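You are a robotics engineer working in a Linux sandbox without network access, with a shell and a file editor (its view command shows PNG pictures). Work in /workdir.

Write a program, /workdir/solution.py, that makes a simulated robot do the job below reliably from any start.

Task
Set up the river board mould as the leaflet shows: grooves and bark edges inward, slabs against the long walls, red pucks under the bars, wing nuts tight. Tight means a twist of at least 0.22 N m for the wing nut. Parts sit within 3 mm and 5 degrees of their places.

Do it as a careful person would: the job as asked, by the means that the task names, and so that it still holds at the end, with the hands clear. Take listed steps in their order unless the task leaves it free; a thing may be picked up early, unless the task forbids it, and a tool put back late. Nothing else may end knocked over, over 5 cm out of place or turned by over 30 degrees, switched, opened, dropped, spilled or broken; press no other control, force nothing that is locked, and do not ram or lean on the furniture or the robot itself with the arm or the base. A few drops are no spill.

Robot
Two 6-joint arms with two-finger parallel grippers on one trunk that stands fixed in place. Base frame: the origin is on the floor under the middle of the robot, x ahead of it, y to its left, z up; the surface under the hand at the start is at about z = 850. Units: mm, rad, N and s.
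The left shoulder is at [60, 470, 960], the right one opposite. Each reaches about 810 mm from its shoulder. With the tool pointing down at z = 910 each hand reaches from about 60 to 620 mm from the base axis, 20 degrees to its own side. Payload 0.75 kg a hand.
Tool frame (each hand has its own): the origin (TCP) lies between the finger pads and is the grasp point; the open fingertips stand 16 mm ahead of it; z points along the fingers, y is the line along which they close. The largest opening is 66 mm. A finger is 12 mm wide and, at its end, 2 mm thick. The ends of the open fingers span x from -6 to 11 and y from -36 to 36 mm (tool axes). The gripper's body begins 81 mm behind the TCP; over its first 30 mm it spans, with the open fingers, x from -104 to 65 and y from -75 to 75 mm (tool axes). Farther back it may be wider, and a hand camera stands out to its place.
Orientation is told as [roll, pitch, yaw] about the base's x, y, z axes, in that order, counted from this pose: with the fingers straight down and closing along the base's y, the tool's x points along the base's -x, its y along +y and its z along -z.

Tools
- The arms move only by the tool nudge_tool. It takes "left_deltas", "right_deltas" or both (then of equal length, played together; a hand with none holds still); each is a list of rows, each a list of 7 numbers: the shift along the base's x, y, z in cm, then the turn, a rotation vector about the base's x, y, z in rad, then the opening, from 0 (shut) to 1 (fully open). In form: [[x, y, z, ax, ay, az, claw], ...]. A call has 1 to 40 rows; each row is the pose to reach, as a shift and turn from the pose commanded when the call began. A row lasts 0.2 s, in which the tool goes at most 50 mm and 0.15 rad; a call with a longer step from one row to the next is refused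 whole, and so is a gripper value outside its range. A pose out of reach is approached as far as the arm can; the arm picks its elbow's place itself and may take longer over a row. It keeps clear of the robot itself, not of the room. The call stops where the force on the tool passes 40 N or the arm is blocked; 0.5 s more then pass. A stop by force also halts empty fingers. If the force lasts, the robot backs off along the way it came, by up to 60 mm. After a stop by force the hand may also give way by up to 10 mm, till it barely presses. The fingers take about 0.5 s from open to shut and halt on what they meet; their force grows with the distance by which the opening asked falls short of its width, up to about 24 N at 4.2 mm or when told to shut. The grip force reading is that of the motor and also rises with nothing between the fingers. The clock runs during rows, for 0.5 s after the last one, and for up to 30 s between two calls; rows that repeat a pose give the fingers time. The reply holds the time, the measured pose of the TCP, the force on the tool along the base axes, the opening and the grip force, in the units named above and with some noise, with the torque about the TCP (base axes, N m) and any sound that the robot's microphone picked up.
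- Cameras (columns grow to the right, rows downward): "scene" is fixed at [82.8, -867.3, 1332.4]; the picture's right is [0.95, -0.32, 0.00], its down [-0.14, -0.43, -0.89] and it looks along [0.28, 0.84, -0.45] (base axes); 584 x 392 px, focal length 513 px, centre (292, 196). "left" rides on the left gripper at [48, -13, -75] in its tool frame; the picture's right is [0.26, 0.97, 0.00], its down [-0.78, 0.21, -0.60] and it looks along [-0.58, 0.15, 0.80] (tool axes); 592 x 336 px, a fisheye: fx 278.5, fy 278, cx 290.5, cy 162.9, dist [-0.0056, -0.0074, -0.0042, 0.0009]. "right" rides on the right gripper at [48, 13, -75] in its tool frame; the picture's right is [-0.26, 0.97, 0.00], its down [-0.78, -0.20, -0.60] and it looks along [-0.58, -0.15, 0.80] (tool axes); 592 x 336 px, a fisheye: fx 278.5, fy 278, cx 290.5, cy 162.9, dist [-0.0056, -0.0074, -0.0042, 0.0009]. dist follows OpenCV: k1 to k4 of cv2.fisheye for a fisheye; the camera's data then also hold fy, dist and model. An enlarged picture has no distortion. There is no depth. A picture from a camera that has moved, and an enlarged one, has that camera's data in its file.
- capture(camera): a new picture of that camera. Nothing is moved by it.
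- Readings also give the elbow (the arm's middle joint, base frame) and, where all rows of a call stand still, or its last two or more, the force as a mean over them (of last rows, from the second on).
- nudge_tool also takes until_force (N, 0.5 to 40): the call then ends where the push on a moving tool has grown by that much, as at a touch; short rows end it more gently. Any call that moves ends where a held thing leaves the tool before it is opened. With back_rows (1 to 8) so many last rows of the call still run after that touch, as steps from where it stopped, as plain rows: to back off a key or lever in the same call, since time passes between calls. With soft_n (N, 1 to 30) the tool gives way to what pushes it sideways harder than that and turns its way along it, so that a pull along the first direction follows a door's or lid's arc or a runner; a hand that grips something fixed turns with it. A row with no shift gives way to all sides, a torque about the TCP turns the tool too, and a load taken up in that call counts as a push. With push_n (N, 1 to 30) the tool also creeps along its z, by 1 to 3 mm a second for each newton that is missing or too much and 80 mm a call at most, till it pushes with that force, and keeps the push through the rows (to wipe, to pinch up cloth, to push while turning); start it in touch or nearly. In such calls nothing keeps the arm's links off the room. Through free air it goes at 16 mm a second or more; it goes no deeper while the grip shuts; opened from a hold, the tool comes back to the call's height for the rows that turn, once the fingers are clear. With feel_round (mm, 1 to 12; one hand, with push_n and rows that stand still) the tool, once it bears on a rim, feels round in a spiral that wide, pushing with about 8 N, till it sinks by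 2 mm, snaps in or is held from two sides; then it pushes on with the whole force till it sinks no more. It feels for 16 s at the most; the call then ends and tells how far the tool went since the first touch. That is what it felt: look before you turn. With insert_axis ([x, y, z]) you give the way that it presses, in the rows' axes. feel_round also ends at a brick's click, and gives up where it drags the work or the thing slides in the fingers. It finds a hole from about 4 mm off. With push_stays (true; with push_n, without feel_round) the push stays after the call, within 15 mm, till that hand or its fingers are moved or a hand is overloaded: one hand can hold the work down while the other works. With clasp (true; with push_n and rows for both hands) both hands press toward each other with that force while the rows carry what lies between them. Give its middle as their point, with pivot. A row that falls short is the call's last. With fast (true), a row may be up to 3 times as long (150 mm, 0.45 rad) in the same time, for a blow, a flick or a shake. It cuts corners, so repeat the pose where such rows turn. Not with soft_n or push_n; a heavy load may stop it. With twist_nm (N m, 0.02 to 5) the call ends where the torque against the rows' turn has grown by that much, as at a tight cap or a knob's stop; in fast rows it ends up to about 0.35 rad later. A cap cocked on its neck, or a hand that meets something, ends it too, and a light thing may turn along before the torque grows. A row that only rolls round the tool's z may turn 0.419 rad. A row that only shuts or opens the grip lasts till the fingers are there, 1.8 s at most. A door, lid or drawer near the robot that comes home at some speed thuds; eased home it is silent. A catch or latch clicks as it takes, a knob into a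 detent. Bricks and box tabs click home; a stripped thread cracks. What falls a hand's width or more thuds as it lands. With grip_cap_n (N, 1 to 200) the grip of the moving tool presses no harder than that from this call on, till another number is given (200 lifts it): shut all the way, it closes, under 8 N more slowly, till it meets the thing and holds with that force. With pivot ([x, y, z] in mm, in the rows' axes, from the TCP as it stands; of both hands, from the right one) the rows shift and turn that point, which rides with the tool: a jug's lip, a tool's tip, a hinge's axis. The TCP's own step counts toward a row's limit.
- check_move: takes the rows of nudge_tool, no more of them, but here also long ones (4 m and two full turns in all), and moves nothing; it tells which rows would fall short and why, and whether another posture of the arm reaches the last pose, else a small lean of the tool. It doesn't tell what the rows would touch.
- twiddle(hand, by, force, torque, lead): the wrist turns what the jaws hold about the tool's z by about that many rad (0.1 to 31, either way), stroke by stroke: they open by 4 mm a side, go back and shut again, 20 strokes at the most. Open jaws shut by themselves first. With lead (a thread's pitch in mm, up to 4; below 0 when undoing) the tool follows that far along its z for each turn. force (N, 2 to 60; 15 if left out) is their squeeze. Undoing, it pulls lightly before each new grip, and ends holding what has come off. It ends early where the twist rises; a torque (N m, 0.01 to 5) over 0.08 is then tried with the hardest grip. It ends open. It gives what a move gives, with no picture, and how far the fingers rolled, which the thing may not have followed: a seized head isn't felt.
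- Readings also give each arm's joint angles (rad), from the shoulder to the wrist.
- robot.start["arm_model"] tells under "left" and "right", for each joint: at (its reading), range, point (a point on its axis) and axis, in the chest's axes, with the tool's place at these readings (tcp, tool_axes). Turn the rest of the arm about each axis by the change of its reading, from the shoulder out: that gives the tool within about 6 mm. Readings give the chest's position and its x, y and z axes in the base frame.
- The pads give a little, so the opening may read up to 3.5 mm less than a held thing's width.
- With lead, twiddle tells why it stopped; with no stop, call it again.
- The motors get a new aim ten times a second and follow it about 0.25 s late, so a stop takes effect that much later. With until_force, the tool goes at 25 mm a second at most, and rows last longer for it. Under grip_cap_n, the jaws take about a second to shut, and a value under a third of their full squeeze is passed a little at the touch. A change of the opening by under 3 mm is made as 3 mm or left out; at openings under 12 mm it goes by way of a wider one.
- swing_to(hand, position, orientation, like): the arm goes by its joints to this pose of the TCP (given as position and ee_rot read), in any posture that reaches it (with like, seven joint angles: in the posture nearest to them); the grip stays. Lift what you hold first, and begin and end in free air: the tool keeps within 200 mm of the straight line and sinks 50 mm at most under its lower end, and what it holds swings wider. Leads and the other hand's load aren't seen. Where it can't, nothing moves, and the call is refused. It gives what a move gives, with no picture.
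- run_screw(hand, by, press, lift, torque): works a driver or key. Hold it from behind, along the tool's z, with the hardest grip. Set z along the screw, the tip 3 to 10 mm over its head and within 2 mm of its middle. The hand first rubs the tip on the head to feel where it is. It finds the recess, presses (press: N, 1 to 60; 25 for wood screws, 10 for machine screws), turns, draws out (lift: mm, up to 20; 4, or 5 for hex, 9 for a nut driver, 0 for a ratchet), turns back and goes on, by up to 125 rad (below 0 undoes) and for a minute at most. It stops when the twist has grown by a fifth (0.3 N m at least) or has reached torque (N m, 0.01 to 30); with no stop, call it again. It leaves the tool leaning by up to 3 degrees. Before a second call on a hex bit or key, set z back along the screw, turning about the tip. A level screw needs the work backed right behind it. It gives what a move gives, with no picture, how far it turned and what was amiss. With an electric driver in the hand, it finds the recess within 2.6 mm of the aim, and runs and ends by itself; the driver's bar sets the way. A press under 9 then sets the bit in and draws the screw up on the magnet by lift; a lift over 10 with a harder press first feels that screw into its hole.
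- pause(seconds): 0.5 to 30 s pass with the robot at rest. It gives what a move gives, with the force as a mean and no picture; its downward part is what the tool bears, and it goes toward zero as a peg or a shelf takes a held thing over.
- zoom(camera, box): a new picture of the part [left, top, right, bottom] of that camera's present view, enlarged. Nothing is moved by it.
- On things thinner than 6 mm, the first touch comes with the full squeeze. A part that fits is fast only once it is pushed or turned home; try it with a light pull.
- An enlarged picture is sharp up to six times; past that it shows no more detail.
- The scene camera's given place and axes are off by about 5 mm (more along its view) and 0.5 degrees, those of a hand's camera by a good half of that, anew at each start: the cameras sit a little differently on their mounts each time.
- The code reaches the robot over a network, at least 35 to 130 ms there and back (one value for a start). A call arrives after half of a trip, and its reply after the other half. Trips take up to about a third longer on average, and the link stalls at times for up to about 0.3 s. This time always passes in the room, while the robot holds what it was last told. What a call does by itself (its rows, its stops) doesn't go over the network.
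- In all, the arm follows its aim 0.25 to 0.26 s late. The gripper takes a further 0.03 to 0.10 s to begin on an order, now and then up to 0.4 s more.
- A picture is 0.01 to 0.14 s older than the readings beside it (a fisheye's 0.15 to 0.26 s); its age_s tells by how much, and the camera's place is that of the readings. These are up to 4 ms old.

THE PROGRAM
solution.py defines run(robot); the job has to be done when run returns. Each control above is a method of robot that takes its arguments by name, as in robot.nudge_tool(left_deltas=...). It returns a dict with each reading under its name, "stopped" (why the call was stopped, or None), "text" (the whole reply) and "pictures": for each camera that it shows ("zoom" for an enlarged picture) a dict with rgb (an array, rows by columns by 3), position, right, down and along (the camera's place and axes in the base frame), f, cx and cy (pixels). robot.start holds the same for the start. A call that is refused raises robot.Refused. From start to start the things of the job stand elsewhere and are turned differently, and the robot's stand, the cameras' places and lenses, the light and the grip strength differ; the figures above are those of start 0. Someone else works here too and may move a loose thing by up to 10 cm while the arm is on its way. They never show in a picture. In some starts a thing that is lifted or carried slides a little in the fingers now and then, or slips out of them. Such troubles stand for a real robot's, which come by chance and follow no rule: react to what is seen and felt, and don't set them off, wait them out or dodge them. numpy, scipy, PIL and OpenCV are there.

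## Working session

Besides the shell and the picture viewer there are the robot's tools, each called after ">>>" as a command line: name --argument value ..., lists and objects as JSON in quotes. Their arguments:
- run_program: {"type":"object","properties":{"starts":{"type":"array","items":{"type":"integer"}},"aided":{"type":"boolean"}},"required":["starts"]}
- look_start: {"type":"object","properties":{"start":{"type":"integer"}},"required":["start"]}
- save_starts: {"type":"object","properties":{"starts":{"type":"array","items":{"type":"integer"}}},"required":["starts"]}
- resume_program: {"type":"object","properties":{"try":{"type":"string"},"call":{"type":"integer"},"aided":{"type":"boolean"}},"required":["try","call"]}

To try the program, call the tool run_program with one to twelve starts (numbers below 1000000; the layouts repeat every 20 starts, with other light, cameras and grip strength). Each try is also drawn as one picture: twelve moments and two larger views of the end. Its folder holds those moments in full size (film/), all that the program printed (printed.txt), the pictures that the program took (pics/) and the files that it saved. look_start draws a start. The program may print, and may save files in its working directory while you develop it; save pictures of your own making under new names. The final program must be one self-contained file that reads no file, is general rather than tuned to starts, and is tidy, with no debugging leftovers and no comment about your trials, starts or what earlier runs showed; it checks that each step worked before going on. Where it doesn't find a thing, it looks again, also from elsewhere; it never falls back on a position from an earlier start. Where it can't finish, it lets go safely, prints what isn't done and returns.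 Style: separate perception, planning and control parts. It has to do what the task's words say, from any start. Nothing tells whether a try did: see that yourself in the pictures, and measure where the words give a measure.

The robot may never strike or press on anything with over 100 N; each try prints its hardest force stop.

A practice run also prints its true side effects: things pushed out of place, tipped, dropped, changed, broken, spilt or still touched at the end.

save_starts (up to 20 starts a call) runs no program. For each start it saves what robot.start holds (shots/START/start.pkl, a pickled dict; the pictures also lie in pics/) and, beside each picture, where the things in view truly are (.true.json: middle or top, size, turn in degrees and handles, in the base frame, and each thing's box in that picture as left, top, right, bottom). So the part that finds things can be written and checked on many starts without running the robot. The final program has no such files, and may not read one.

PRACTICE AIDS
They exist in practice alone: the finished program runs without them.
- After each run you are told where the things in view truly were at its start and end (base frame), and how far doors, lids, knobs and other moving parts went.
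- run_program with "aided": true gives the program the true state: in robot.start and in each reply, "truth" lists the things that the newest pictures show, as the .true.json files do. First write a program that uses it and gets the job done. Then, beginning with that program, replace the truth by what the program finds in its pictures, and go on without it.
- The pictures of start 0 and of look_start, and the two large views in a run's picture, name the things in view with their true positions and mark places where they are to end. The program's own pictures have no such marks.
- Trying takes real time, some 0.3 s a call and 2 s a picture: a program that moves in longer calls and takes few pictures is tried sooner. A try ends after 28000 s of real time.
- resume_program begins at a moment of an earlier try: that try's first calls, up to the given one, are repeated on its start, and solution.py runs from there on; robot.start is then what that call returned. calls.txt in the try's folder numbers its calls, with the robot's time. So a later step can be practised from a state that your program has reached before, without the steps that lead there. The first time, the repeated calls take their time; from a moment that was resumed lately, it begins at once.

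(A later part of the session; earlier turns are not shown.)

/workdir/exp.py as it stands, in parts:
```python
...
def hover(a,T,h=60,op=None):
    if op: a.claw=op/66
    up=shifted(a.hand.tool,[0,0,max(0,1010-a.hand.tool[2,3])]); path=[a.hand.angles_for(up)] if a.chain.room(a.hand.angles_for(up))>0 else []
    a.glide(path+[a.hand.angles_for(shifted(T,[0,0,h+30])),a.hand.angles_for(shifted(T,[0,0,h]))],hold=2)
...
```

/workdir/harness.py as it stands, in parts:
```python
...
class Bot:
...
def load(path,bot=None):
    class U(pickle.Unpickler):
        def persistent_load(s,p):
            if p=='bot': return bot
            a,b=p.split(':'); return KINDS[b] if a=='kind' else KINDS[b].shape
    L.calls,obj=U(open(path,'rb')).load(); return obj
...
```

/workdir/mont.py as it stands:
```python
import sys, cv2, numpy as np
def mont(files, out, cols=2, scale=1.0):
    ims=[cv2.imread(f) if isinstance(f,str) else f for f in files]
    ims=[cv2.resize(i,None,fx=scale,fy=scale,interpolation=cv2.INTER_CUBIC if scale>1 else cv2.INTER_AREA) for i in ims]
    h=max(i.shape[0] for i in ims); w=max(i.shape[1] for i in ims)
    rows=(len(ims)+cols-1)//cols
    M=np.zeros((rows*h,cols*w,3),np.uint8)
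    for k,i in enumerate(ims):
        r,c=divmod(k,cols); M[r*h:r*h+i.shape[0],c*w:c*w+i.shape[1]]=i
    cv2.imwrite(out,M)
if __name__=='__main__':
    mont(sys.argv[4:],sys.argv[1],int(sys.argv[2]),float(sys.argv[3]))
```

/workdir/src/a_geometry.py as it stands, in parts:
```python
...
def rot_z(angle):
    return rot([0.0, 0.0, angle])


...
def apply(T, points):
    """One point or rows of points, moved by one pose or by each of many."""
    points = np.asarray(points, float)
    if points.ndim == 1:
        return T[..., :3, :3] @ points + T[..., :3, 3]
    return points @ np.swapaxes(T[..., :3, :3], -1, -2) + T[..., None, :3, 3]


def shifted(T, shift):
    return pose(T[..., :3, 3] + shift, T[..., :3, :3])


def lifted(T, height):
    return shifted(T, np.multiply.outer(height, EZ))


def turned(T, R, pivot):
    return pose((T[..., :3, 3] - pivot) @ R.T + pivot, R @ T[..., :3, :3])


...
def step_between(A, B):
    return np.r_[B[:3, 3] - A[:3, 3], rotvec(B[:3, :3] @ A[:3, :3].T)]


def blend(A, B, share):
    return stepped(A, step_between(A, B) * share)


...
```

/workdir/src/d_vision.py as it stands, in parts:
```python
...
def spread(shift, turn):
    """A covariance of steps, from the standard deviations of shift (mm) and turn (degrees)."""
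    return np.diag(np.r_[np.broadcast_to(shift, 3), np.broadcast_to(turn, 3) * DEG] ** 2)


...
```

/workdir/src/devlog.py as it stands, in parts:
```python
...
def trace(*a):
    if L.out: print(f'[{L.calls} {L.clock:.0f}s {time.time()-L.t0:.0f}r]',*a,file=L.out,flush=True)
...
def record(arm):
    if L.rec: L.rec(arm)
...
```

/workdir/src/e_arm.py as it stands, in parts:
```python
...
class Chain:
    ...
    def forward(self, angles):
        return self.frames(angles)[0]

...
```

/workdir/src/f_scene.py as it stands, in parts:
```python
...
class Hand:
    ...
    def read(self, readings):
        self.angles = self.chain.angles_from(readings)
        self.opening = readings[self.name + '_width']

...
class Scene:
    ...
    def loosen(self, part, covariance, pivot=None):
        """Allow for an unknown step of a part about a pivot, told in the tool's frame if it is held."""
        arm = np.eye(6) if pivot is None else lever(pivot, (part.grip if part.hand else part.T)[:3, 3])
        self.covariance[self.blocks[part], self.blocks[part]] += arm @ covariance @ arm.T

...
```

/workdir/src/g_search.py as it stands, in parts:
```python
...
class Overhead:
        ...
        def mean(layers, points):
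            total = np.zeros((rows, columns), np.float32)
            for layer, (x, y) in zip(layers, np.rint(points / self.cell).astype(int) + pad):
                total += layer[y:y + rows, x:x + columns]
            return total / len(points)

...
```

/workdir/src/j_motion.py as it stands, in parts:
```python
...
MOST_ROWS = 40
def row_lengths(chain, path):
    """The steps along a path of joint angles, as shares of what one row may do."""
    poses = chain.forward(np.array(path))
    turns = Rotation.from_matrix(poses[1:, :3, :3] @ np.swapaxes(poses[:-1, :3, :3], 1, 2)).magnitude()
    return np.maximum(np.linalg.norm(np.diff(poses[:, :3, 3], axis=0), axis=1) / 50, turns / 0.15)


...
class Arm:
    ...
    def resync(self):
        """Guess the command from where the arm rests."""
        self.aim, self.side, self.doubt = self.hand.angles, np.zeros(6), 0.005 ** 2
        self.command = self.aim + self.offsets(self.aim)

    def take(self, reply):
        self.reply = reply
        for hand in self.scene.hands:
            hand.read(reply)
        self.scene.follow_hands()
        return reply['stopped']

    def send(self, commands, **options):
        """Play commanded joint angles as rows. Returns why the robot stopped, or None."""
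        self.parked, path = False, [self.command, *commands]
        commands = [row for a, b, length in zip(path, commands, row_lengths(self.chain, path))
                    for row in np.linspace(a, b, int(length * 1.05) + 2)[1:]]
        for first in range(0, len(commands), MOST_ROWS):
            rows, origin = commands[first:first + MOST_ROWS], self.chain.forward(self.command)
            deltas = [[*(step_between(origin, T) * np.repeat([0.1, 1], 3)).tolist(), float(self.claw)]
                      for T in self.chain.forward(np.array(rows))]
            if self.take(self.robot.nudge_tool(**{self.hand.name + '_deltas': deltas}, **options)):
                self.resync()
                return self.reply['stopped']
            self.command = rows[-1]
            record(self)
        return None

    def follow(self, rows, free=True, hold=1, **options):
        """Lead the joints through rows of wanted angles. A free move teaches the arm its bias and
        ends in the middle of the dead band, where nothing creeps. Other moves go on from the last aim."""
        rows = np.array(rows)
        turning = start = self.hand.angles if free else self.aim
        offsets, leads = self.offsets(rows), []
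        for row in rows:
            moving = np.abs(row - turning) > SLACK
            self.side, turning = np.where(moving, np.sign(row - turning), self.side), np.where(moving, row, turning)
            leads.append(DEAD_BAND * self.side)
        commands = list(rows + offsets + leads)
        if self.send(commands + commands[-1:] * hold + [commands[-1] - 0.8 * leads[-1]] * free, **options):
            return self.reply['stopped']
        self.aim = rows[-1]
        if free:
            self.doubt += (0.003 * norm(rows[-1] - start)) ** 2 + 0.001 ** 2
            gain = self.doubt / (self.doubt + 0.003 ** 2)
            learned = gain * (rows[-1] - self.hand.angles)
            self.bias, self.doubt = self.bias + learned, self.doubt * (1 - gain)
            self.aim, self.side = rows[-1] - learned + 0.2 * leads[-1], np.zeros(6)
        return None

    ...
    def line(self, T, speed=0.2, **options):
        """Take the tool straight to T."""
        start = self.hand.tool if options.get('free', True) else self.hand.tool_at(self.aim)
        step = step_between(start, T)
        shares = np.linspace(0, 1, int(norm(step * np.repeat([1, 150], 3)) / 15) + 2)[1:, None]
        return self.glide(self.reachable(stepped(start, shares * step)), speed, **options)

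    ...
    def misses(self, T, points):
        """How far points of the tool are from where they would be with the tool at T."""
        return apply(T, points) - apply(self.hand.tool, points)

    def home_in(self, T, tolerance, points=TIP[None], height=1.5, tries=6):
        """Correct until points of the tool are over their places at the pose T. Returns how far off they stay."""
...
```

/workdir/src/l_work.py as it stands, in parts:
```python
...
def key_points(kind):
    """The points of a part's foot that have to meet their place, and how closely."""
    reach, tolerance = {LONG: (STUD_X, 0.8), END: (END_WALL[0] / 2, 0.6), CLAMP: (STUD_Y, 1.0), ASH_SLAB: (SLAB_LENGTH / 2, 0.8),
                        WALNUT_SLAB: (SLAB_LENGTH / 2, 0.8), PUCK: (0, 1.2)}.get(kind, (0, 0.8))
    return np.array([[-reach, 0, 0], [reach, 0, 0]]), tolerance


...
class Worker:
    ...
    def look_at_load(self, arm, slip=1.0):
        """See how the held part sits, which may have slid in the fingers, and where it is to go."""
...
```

```bash
cd /workdir; d=$(ls -d runs/*|tail -1); cat $d/log.txt | cut -c1-170; cat > tmp/c1.py <<'E'
import numpy as np,sys
np.set_printoptions(precision=1,suppress=True,linewidth=220)
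d=np.load(sys.argv[1]+'/creep.npy')*1e3
for j in range(6):
    o=np.argsort(d[:,j]); print(j,'off',d[o,j]); print('  mov',d[o,6+j])
print(d[:,12].mean())
E
python3 tmp/c1.py $d
```

```text
[43 90s 5r]    observe left [  0.72 426.  ] [-0.35  0.2  -0.61  0.07  0.05  0.03] ['plate 0.30', 'long wall 0.80', 'long wall 0.50']
[43 90s 5r]       home 0 [ 1.09 -0.53  0.31] 0.1
[44 92s 6r]       home 0 [0.45 0.81 0.93] 0.2
[45 93s 7r]    shut 25.1 25.0 skew 16.1
[48 99s 14r]    observe left [  0.73 208.  ] [ 0.07 -0.23 -0.03 -0.07  0.02 -0.01] ['long wall 0.89']
[48 99s 14r]    in hand [ 0.68 -0.19 -0.44 -0.31  2.2   0.54] sd [0.73 0.29 0.31 0.36 0.47 0.19]
[48 99s 14r]       home 0 [-3.58  3.79 -7.15] 2.4
[49 101s 15r]       home 1 [ 0.2  -1.24 -4.89] 0.3
[50 102s 16r]       home 2 [-0.42  0.22 -4.7 ] 0.4
[51 104s 17r]       home 3 [-1.94  0.03 -0.9 ] 0.1
[52 104s 18r]    observe left [  0.72 210.  ] [-0.02  0.05  0.07  0.02 -0.01  0.  ] ['long wall 0.78']
[52 104s 18r]    in hand [ 0.07 -0.    0.02 -0.01 -0.02  0.01] sd [0.55 0.28 0.26 0.36 0.36 0.17]
[52 104s 18r] CHECKPOINT hover call 52
0 off [-2.5 -2.1 -1.8 -1.2 -1.1 -1.  -0.8 -0.7 -0.6 -0.6 -0.6 -0.1  0.1  0.6  0.6  0.6  0.7  0.8  1.   1.1  1.2  1.8  2.1  2.5]
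  mov [-0.  -1.2  0.1 -0.3  0.3 -0.  -0.2 -0.3  0.6  0.3 -0.  -0.3  0.2 -0.2  0.7  0.5  1.1 -0.   2.2 -0.   1.2  0.9  2.6  2.7]
1 off [-15.9 -15.  -13.2 -11.9 -11.3 -10.3  -7.8  -7.8  -5.5  -4.   -3.8  -2.6   2.6   3.8   4.    5.5   7.8   7.8  10.3  11.3  11.9  13.2  15.   15.9]
  mov [-0.7 -0.3 -0.3 -1.  -0.7 -0.1 -1.8 -0.7 -0.7 -0.1 -0.8  0.1 -0.1 -0.2  0.   0.5 -0.3  0.2 -0.1  0.1  0.3  0.2  0.4  1. ]
2 off [-4.  -3.8 -3.7 -3.5 -3.3 -2.9 -2.3 -1.8 -1.1 -0.9 -0.4 -0.3  0.3  0.4  0.9  1.1  1.8  2.3  2.9  3.3  3.5  3.7  3.8  4. ]
  mov [-0.7 -1.1  1.9 -1.8 -1.2  0.5 -0.8  0.1 -0.5 -4.   0.8  0.1 -0.   1.7 -5.   0.3 -0.2  0.1  6.8  0.7  2.  -0.6  2.5 -0.5]
3 off [-2.9 -2.9 -2.6 -2.4 -2.3 -2.3 -1.9 -1.8 -1.6 -1.3 -0.9 -0.5  0.5  0.9  1.3  1.6  1.8  1.9  2.3  2.3  2.4  2.6  2.9  2.9]
  mov [-1.   0.  -3.  -1.1 -0.1  1.7 -1.9 -0.4  0.  -2.   2.6 -0.3 -0.3  1.5  1.1 -0.3 -0.2  3.3  3.6  1.5 -0.5  1.4 -1.4  3.7]
4 off [-4.5 -4.4 -3.8 -3.8 -3.3 -3.2 -2.4 -2.2 -2.  -1.5 -0.9 -0.3  0.3  0.9  1.5  2.   2.2  2.4  3.2  3.3  3.8  3.8  4.4  4.5]
  mov [-0.  -3.3 -0.9  1.3  2.6 -2.  -0.1  0.9  0.9 -3.7  0.  -1.8  0.2  5.6 -0.1 -1.6  1.4  2.   3.3  4.2 -0.5  3.1  4.7 -0.1]
5 off [-3.  -2.7 -2.6 -2.6 -2.5 -1.1 -1.1 -1.  -0.9 -0.9 -0.7 -0.2  0.2  0.7  0.9  0.9  1.   1.1  1.1  2.5  2.6  2.6  2.7  3. ]
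  mov [ 0.1  2.   0.  -0.5  1.2  0.4  0.1  4.2 -0.2 -2.   2.1  2.8  4.2  0.2  0.2  1.8  3.  -0.3  1.6  0.6  2.5  5.   4.8  5.2]
2045.8333333333333
```

```bash
cd /workdir; python3 - <<'E'
import numpy as np
np.set_printoptions(precision=1,suppress=True,linewidth=220)
d=np.load('runs/023_start0/creep.npy')*1e3
for r in d: print(r[:6],r[6:12])
A=np.c_[d[:,:6],np.ones(24)]; x=np.linalg.lstsq(A,d[:,6:12],rcond=None)[0]
np.set_printoptions(precision=2); print(x.T, (d[:,6:12]-A@x).std(0))
E
```

```text
[ 0.8 -7.8 -3.7 -2.9  3.8  2.5] [-0.  -1.8  1.9 -1.  -0.5  0.6]
[-0.8  7.8  3.7  2.9 -3.8 -2.5] [-0.2  0.2 -0.6  3.7  1.3  1.2]
[ 0.6  7.8  0.3  2.6  3.8 -3. ] [ 0.5 -0.3 -0.   1.4  3.1  0.1]
[-0.6 -7.8 -0.3 -2.6 -3.8  3. ] [ 0.6 -0.7  0.1 -3.  -0.9  5.2]
[  2.1 -15.9   1.8  -1.9   4.4   0.2] [ 2.6 -0.7 -0.2 -1.9  4.7  4.2]
[-2.1 15.9 -1.8  1.9 -4.4 -0.2] [-1.2  1.   0.1  3.3 -3.3  2.8]
[-1.2 -2.6 -3.8 -2.3  2.   0.9] [-0.3  0.1 -1.1  1.7 -1.6  0.2]
[ 1.2  2.6  3.8  2.3 -2.  -0.9] [ 1.2 -0.1  2.5  3.6  0.9 -2. ]
[ 0.7 -4.   4.   2.9  2.2  0.9] [ 1.1 -0.1 -0.5 -1.4  1.4  1.8]
[-0.7  4.  -4.  -2.9 -2.2 -0.9] [-0.3  0.  -0.7  0.   0.9 -0.2]
[ 1.1 -3.8 -2.9  1.3  0.3 -1.1] [-0.  -0.8  0.5  1.1  0.2  0.4]
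[-1.1  3.8  2.9 -1.3 -0.3  1.1] [ 0.3 -0.2  6.8 -2.  -1.8  1.6]
[-0.1 13.2  3.5 -0.9  0.9 -1.1] [-0.3  0.2  2.   2.6  5.6  0.1]
[  0.1 -13.2  -3.5   0.9  -0.9   1.1] [ 0.2 -0.3 -1.8  1.5  0.  -0.3]
[ 0.6 -5.5 -0.9  2.3 -3.3  0.7] [-0.2 -0.7 -4.   1.5  2.6  0.2]
[-0.6  5.5  0.9 -2.3  3.3 -0.7] [-0.   0.5 -5.  -0.1  4.2  2.1]
[-2.5 11.3  2.3 -1.6  4.5 -2.6] [-0.   0.1  0.1  0.  -0.1  0. ]
[  2.5 -11.3  -2.3   1.6  -4.5   2.6] [ 2.7 -0.7 -0.8 -0.3 -0.   5. ]
[ -1.  -11.9  -0.4   1.8  -3.2  -2.7] [-0.  -1.   0.8 -0.2 -2.   2. ]
[ 1.  11.9  0.4 -1.8  3.2  2.7] [ 2.2  0.3  1.7 -0.4  3.3  4.8]
[ -0.6 -10.3  -3.3   0.5  -2.4   1. ] [ 0.3 -0.1 -1.2 -0.3 -0.1  3. ]
[ 0.6 10.3  3.3 -0.5  2.4 -1. ] [ 0.7 -0.1  0.7 -0.3  2.   4.2]
[-1.8 15.  -1.1 -2.4  1.5  2.6] [ 0.1  0.4 -0.5 -1.1 -0.1  2.5]
[  1.8 -15.    1.1   2.4  -1.5  -2.6] [ 0.9 -0.3  0.3 -0.5 -3.7 -0.5]
[[ 0.47 -0.01  0.12 -0.05  0.01  0.15  0.45]
 [-0.1   0.03  0.02  0.04 -0.01  0.02 -0.2 ]
 [ 0.13  0.02  0.33 -0.23 -0.11  0.1   0.04]
 [ 0.21  0.1  -0.22  0.34 -0.1  -0.31  0.33]
 [ 1.    0.09  0.16 -0.26  0.16 -0.09  0.66]
 [ 0.16  0.    0.18 -0.2  -0.12  0.52  1.63]] [0.51 0.38 1.99 1.14 1.74 1.59]
```

```bash
cd /workdir; cat > solution.py <<'E'
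import sys; sys.path.insert(0,'/workdir')
from exp import *
from l_work import *
def run(robot):
    robot=Bot(robot); w,steps,m,local=load('/workdir/runs/023_start0/hover.ck',robot)
    arm=w.arms[m.hand]; hand=m.hand; part=m.part
    tool=lambda h: lifted(w.plate.T@local,h)@inv(part.grip)
    keys=lambda: apply(part.grip,key_points(LONG)[0])
    for dx,dy,yaw in ((2.2,0,0),(0,-2.5,0),(-2,2,0),(1,1,1.2)):
        T=shifted(tool(76),[dx,dy,0]); T=turned(T,rot_z(yaw*DEG),part.at)
        arm.line(lifted(T,4)); arm.home_in(T,0.9,keys(),tries=5)
        trace('before',arm.misses(tool(74),keys()).ravel())
        t=arm.reply['clock']
        arm.send([arm.command]*2,push_n=4,feel_round=4,insert_axis=[0,0,-1]); arm.resync()
        trace('after',arm.reply['clock']-t,arm.misses(tool(74),keys()).ravel(),[l for l in arm.reply['text'].split('\n') if ':' not in l[:22] or 'force' in l])
        w.look_at_load(arm,1); trace('after',arm.misses(tool(74),keys()).ravel())
        arm.line(lifted(hand.tool,max(arm.misses(tool(84),TIP)[2],0)),0.15)
        w.scene.loosen(w.plate,spread([1,1,0],[0,0,0.3])); w.look_at_load(arm,1)
E
```

```text
(no output)
```

>>> resume_program --try "023_start0" --call 11

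```text
start 0: the program crashed; ended at 30 s after 4 calls; force stops 0; side effects: none; picture: runs/024_start0/film.png
truly, at the start (base frame, mm): long mould wall middle [527.0, 10.0, 882.0], turned -96.0 degrees; end wall middle [379.0, 487.0, 882.0], turned -62.0 degrees; clamp bar middle [390.0, -199.0, 870.0], turned -96.0 degrees; long mould wall middle [586.0, 4.0, 882.0], turned 84.0 degrees; end wall middle [566.0, 546.0, 876.0], turned -59.0 degrees; clamp bar middle [384.0, -259.0, 870.0], turned -96.0 degrees; walnut slab middle [455.0, 250.0, 874.0], turned 174.0 degrees; ash slab middle [465.0, 341.0, 874.0], turned 174.0 degrees; pressure puck middle [283.0, -309.0, 869.0], turned -96.0 degrees; wide washer middle [278.0, -361.0, 871.0], turned -96.0 degrees; pressure puck middle [353.0, -316.0, 869.0], turned -96.0 degrees; wide washer middle [347.0, -368.0, 871.0], turned -96.0 degrees; pressure puck middle [433.0, -328.0, 869.0], turned 84.0 degrees; wide washer middle [417.0, -375.0, 871.0], turned -96.0 degrees; pressure puck middle [546.0, -366.0, 869.0], turned -24.0 degrees; wide washer middle [487.0, -383.0, 871.0], turned -96.0 degrees
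truly, at the end (base frame, mm): long mould wall middle [527.0, 10.0, 882.0], turned -96.0 degrees; end wall middle [379.0, 487.0, 882.0], turned -62.0 degrees; clamp bar middle [390.0, -199.0, 870.0], turned -96.0 degrees; long mould wall middle [586.0, 4.0, 882.0], turned 84.0 degrees; end wall middle [566.0, 546.0, 876.0], turned -59.0 degrees; clamp bar middle [384.0, -259.0, 870.0], turned -96.0 degrees; walnut slab middle [455.0, 250.0, 874.0], turned 174.0 degrees; ash slab middle [465.0, 341.0, 874.0], turned 174.0 degrees; pressure puck middle [283.0, -309.0, 869.0], turned -96.0 degrees; wide washer middle [278.0, -361.0, 871.0], turned -96.0 degrees; pressure puck middle [353.0, -316.0, 869.0], turned -96.0 degrees; wide washer middle [347.0, -368.0, 871.0], turned -96.0 degrees; pressure puck middle [433.0, -328.0, 869.0], turned 84.0 degrees; wide washer middle [417.0, -375.0, 871.0], turned -96.0 degrees; pressure puck middle [546.0, -366.0, 869.0], turned -24.0 degrees; wide washer middle [487.0, -383.0, 871.0], turned -96.0 degrees
Traceback (most recent call last):
  File "solution.py", line 11, in run
    arm.line(lifted(T,4)); arm.home_in(T,0.9,keys(),tries=5)
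                           ~~~~~~~~~~~^^^^^^^^^^^^^^^^^^^^^^
  File "/workdir/src/j_motion.py", line 125, in home_in
    self.follow([self.reachable(T)])
    ~~~~~~~~~~~^^^^^^^^^^^^^^^^^^^^^
  File "/workdir/src/j_motion.py", line 82, in follow
    if self.send(commands + commands[-1:] * hold + [commands[-1] - 0.8 * leads[-1]] * free, **options):
       ~~~~~~~~~^^^^^^^^^^^^^^^^^^^^^^^^^^^^^^^^^^^^^^^^^^^^^^^^^^^^^^^^^^^^^^^^^^^^^^^^^^^^^^^^^^^^^^
  File "/workdir/src/j_motion.py", line 64, in send
    if self.take(self.robot.nudge_tool(**{self.hand.name + '_deltas': deltas}, **options)):
                 ~~~~~~~~~~~~~~~~~~~~~^^^^^^^^^^^^^^^^^^^^^^^^^^^^^^^^^^^^^^^^^^^^^^^^^^^
  File "/workdir/harness.py", line 14, in call
    r=f(**k); L.calls+=1; L.clock=r.get('clock',L.clock); s.last=r
Refused: row 8 steps farther than a row can; nothing moved
```

```bash
cd /workdir; head -14 runs/023_start0/calls.txt; d=$(ls -d runs/*|tail -1); cat $d/log.txt | cut -c1-420
```

```text
1 4.0 s nudge_tool
2 6.5 s nudge_tool
3 6.6 s zoom
4 11.5 s nudge_tool
5 11.6 s zoom
6 16.3 s nudge_tool
7 16.4 s zoom
8 20.5 s nudge_tool
9 20.6 s zoom
10 24.3 s nudge_tool
11 24.4 s zoom
12 26.9 s nudge_tool
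13 27.0 s zoom
14 29.7 s nudge_tool
[53 26s 1r]       home 0 [ -55.97 -361.41 -147.55   74.46 -538.22  -87.55] 92.4
[54 28s 2r]       home 1 [  80.49 -284.75  -52.75  215.02 -392.81  -43.56] 65.4
[55 30s 4r]       home 2 [ 311.87 -147.14  160.23  361.22 -184.3    80.58] 43.7
```

```bash
cd /workdir; python3 - <<'E'
p='src/j_motion.py'; s=open(p).read()
a=s.index("        self.parked, path = False"); b=s.index("    def follow(")
s=s[:a]+'''        self.parked, path = False, np.array([self.command, *commands])
        poses = self.chain.forward(path)
        poses = [poses[0]] + [blend(A, B, share) for A, B, length in zip(poses, poses[1:], row_lengths(self.chain, path))
                              for share in np.linspace(0, 1, int(length * 1.03) + 2)[1:]]
        for first in range(0, len(poses) - 1, MOST_ROWS):
            deltas = [[*(step_between(poses[first], T) * np.repeat([0.1, 1], 3)).tolist(), float(self.claw)]
                      for T in poses[first + 1:first + 1 + MOST_ROWS]]
            if self.take(self.robot.nudge_tool(**{self.hand.name + '_deltas': deltas}, **options)):
                self.resync()
                return self.reply['stopped']
        self.command = path[-1]
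        record(self)
        return None

'''+s[b:]
open(p,'w').write(s)
E
```

```text
(no output)
```

>>> resume_program --try "023_start0" --call 52

```text
start 0: the program ran to its end; ended at 192 s after 32 calls; force stops 0; side effects: rm wall0 is still touched; picture: runs/025_start0/film.png
truly, at the start (base frame, mm): long mould wall middle [527.0, 10.0, 882.0], turned -96.0 degrees; end wall middle [379.0, 487.0, 882.0], turned -62.0 degrees; clamp bar middle [390.0, -199.0, 870.0], turned -96.0 degrees; long mould wall middle [586.0, 4.0, 882.0], turned 84.0 degrees; end wall middle [566.0, 546.0, 876.0], turned -59.0 degrees; clamp bar middle [384.0, -259.0, 870.0], turned -96.0 degrees; walnut slab middle [455.0, 250.0, 874.0], turned 174.0 degrees; ash slab middle [465.0, 341.0, 874.0], turned 174.0 degrees; pressure puck middle [283.0, -309.0, 869.0], turned -96.0 degrees; wide washer middle [278.0, -361.0, 871.0], turned -96.0 degrees; pressure puck middle [353.0, -316.0, 869.0], turned -96.0 degrees; wide washer middle [347.0, -368.0, 871.0], turned -96.0 degrees; pressure puck middle [433.0, -328.0, 869.0], turned 84.0 degrees; wide washer middle [417.0, -375.0, 871.0], turned -96.0 degrees; pressure puck middle [546.0, -366.0, 869.0], turned -24.0 degrees; wide washer middle [487.0, -383.0, 871.0], turned -96.0 degrees
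truly, at the end (base frame, mm): long mould wall middle [291.0, 41.0, 979.0], turned -93.0 degrees; end wall middle [379.0, 487.0, 882.0], turned -62.0 degrees; clamp bar middle [390.0, -199.0, 870.0], turned -96.0 degrees; long mould wall middle [586.0, 4.0, 882.0], turned 84.0 degrees; end wall middle [566.0, 547.0, 876.0], turned -59.0 degrees; clamp bar middle [384.0, -258.0, 870.0], turned -96.0 degrees; walnut slab middle [455.0, 250.0, 874.0], turned 174.0 degrees; ash slab middle [465.0, 341.0, 874.0], turned 174.0 degrees; pressure puck middle [283.0, -309.0, 869.0], turned -96.0 degrees; wide washer middle [278.0, -361.0, 871.0], turned -96.0 degrees; pressure puck middle [353.0, -316.0, 869.0], turned -96.0 degrees; wide washer middle [347.0, -368.0, 871.0], turned -96.0 degrees; pressure puck middle [433.0, -328.0, 869.0], turned 84.0 degrees; wide washer middle [417.0, -375.0, 871.0], turned -96.0 degrees; pressure puck middle [546.0, -366.0, 869.0], turned -24.0 degrees; wide washer middle [487.0, -383.0, 871.0], turned -96.0 degrees
```

```bash
cd /workdir; d=$(ls -d runs/*|tail -1); cat $d/log.txt | cut -c1-420
```

```text
[53 105s 1r]       home 0 [-0.52  1.14 -6.74 -0.58  1.14 -7.07] 0.2
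[54 106s 2r]       home 1 [-0.22 -0.57  1.24 -0.07 -0.59  1.05] 0.2
[54 106s 2r] before [-2.42 -0.57 -0.76 -2.27 -0.59 -0.95]
[55 119s 26r] after 12.900000000000006 [-0.21  0.31 41.01  1.57  0.02 35.65] ['left_force: [3.9, -4.8, 0.9]', 'left_mean force: [2.79, -3.17, 2.13]', 'left_finger_force: 24.3', 'right_force: [0.7, -0.4, 1.3]', 'right_mean force: [0.11, 0.02, 0.06]', 'right_finger_force: 0.0', "left joints allow a turn about the tool's z of: [5.411, -0.698]", 'the left tool went since the first touch: [-4.0, 1.1, -38.2]']
[56 119s 28r]    observe left [  0.47 205.  ] [ 0.15 -0.3  -0.72  0.09  0.02 -0.05] ['plate 0.79', 'long wall 0.74']
[56 119s 28r]    in hand [-0.04  0.02 -0.57  0.02 -0.86 -0.02] sd [0.86 0.28 0.33 0.37 0.49 0.19]
[56 119s 28r] after [-0.77 -0.26 39.43  1.03 -0.48 36.88]
[58 122s 35r]    observe left [  0.6 213. ] [-0.02 -0.01 -0.08  0.09 -0.02 -0.  ] ['long wall 0.43']
[58 122s 35r]    in hand [ 0.06  0.05  0.37  0.09  1.87 -0.08] sd [1.03 0.28 0.42 0.38 0.49 0.19]
[59 124s 37r]       home 0 [ 3.07 -1.84 -6.74  3.02 -1.84 -6.01] 0.6
[60 125s 38r]       home 1 [ 0.73  0.09 -2.61  0.64  0.1  -3.25] 0.3
[61 126s 39r]       home 2 [-0.89  0.17  0.79 -0.62  0.14  0.85] 0.2
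[61 126s 39r] before [-0.89  2.67 -1.21 -0.62  2.64 -1.15]
[62 143s 69r] STOPPED nudge_tool stopped in row 2 (left hand): it sank and bears again, or is held from two sides; the commanded pose is now the measured one
[62 143s 69r] after 16.700000000000003 [-0.33 -4.64  9.53 -0.26 -4.68  6.56] ['left_force: [1.7, -2.0, 4.5]', 'left_mean force: [0.27, -0.22, 3.58]', 'left_finger_force: 24.3', 'right_force: [0.0, 0.2, -0.1]', 'right_mean force: [0.09, 0.0, 0.09]', 'right_finger_force: 0.1', "left joints allow a turn about the tool's z of: [5.411, -0.524]", 'the left tool went since the first touch: [0.6, 8.7, -7.4]', 'stopped in row
[63 143s 70r]    observe left [  0.54 216.  ] [-0.01 -0.02  0.03  0.01 -0.01 -0.  ] ['long wall 0.34']
[63 143s 70r]    in hand [-0.15 -0.01 -0.57  0.03  3.19  0.05] sd [1.33 0.29 0.54 0.39 0.58 0.2 ]
[63 143s 70r] after [-0.94 -3.96 14.05 -0.96 -4.39  2.33]
[65 145s 75r]    observe left [  0.73 228.  ] [-0.01 -0.01  0.03  0.01 -0.01  0.01] ['long wall 0.88', 'walnut slab 0.95']
[65 145s 75r]    in hand [ 0.44  0.07  0.41  0.04  4.53 -0.22] sd [0.87 0.26 0.32 0.38 0.38 0.15]
[66 148s 79r]       home 0 [ 1.51 -3.91 -0.2  -0.91 -3.7   2.65] 1.5
[67 149s 82r]       home 1 [2.01 0.17 2.83 0.78 0.3  3.23] 0.6
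[68 150s 84r]       home 2 [ 1.61 -0.14  1.12  0.71 -0.05  1.87] 0.6
[69 152s 86r]       home 3 [1.51 0.05 1.14 0.57 0.14 1.71] 0.5
[70 153s 90r]       home 4 [1.56 0.92 1.78 0.5  1.03 1.76] 0.5
[71 154s 92r]       home 5 [1.57 0.81 1.56 0.66 0.9  1.51] 0.4
[71 154s 92r] before [ 3.57 -1.19 -0.44  2.66 -1.1  -0.49]
[72 170s 124r] after 15.900000000000006 [ 4.43 -1.85 52.83  8.71 -2.36 53.68] ['left_force: [1.8, -5.2, 1.1]', 'left_mean force: [-0.32, -2.34, 1.54]', 'left_finger_force: 24.0', 'right_force: [-0.6, 0.0, -0.4]', 'right_mean force: [-0.01, 0.05, -0.04]', 'right_finger_force: 0.1', "left joints allow a turn about the tool's z of: [5.411, -0.524]", 'the left tool went since the first touch: [-4.0, 2.0, -46.3]']
[73 170s 125r]    observe left [  0.45 235.  ] [-0.   -0.07  0.26  0.02 -0.01 -0.  ] ['plate 0.27', 'long wall 0.42']
[73 170s 125r]    observe left [  0.44 241.  ] [-0.5   0.16  0.34  0.03 -0.02  0.06] ['plate 0.41', 'long wall 0.39']
[73 170s 125r]    in hand [0. 0. 0. 0. 0. 0.] sd [1.53 0.27 1.39 0.4  1.54 0.18]
[73 170s 125r] after [ 3.92 -1.88 52.88  8.16 -2.39 54.01]
[75 173s 134r]    observe left [  0.64 250.  ] [-0.04 -0.18  0.07  0.1  -0.02  0.01] ['long wall 0.31', 'walnut slab 0.99', 'ash slab 1.00']
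[75 173s 134r]    in hand [-0.18  0.01  0.24  0.01  1.02 -0.04] sd [1.86 0.27 0.64 0.4  0.59 0.19]
[76 176s 137r]       home 0 [-0.23 -5.01 -2.89  1.14 -5.14 -1.57] 0.8
[77 177s 138r]       home 1 [-1.76 -1.9  -2.77 -1.31 -1.94 -2.95] 0.2
[78 178s 139r]       home 2 [-2.45 -0.38 -1.53 -2.19 -0.41 -1.72] 0.2
[79 179s 141r]       home 3 [-2.34 -0.42 -1.35 -2.07 -0.44 -1.51] 0.1
[80 180s 143r]       home 4 [-0.52 -0.43 -0.16  0.01 -0.47  0.02] 0.2
[80 180s 143r] before [-0.04 -1.8  -2.16 -2.85 -1.53 -1.98]
[81 189s 160r] STOPPED nudge_tool stopped in row 2 (left hand): it sank and bears again, or is held from two sides; the commanded pose is now the measured one
[81 189s 160r] after 9.0 [ 0.98 -0.03 32.52 -4.34  0.41 29.13] ['left_force: [0.7, -2.3, 2.9]', 'left_mean force: [2.74, -3.11, 1.98]', 'left_finger_force: 24.5', 'right_force: [-0.1, 0.7, -0.7]', 'right_mean force: [-0.04, -0.06, 0.07]', 'right_finger_force: 0.0', "left joints allow a turn about the tool's z of: [5.585, -0.349]", 'the left tool went since the first touch: [-0.1, -1.4, -30.1]', 'stopped in row 2 (lef
[82 189s 161r]    observe left [  0.56 233.  ] [ 0.01  0.04  0.03 -0.01 -0.   -0.  ] ['long wall 0.28', 'walnut slab 0.94']
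[82 189s 161r]    in hand [-0.16  0.01  0.01  0.04 -0.18  0.07] sd [1.94 0.27 0.8  0.4  0.9  0.14]
[82 189s 161r] after [ 0.48 -0.27 32.11 -4.61  0.16 29.38]
[84 192s 168r]    observe left [  0.64 268.  ] [ 0.02 -0.04  0.03 -0.03 -0.01 -0.01] ['long wall 0.29', 'walnut slab 0.84', 'ash slab 0.93']
[84 192s 168r]    in hand [-0.24  0.01  0.18  0.03  0.2  -0.04] sd [1.95 0.27 0.77 0.4  1.05 0.13]
```

```bash
cd /workdir; rm -f tmp/a.png; ls runs/025_start0/snap; python3 mont.py tmp/a.png 3 0.62 $(ls runs/025_start0/snap/*.jpg | head -9)
```

```text
0056_see.jpg
0058_see.jpg
0063_see.jpg
0065_see.jpg
0073_see.jpg
0075_see.jpg
0082_see.jpg
0084_see.jpg
```

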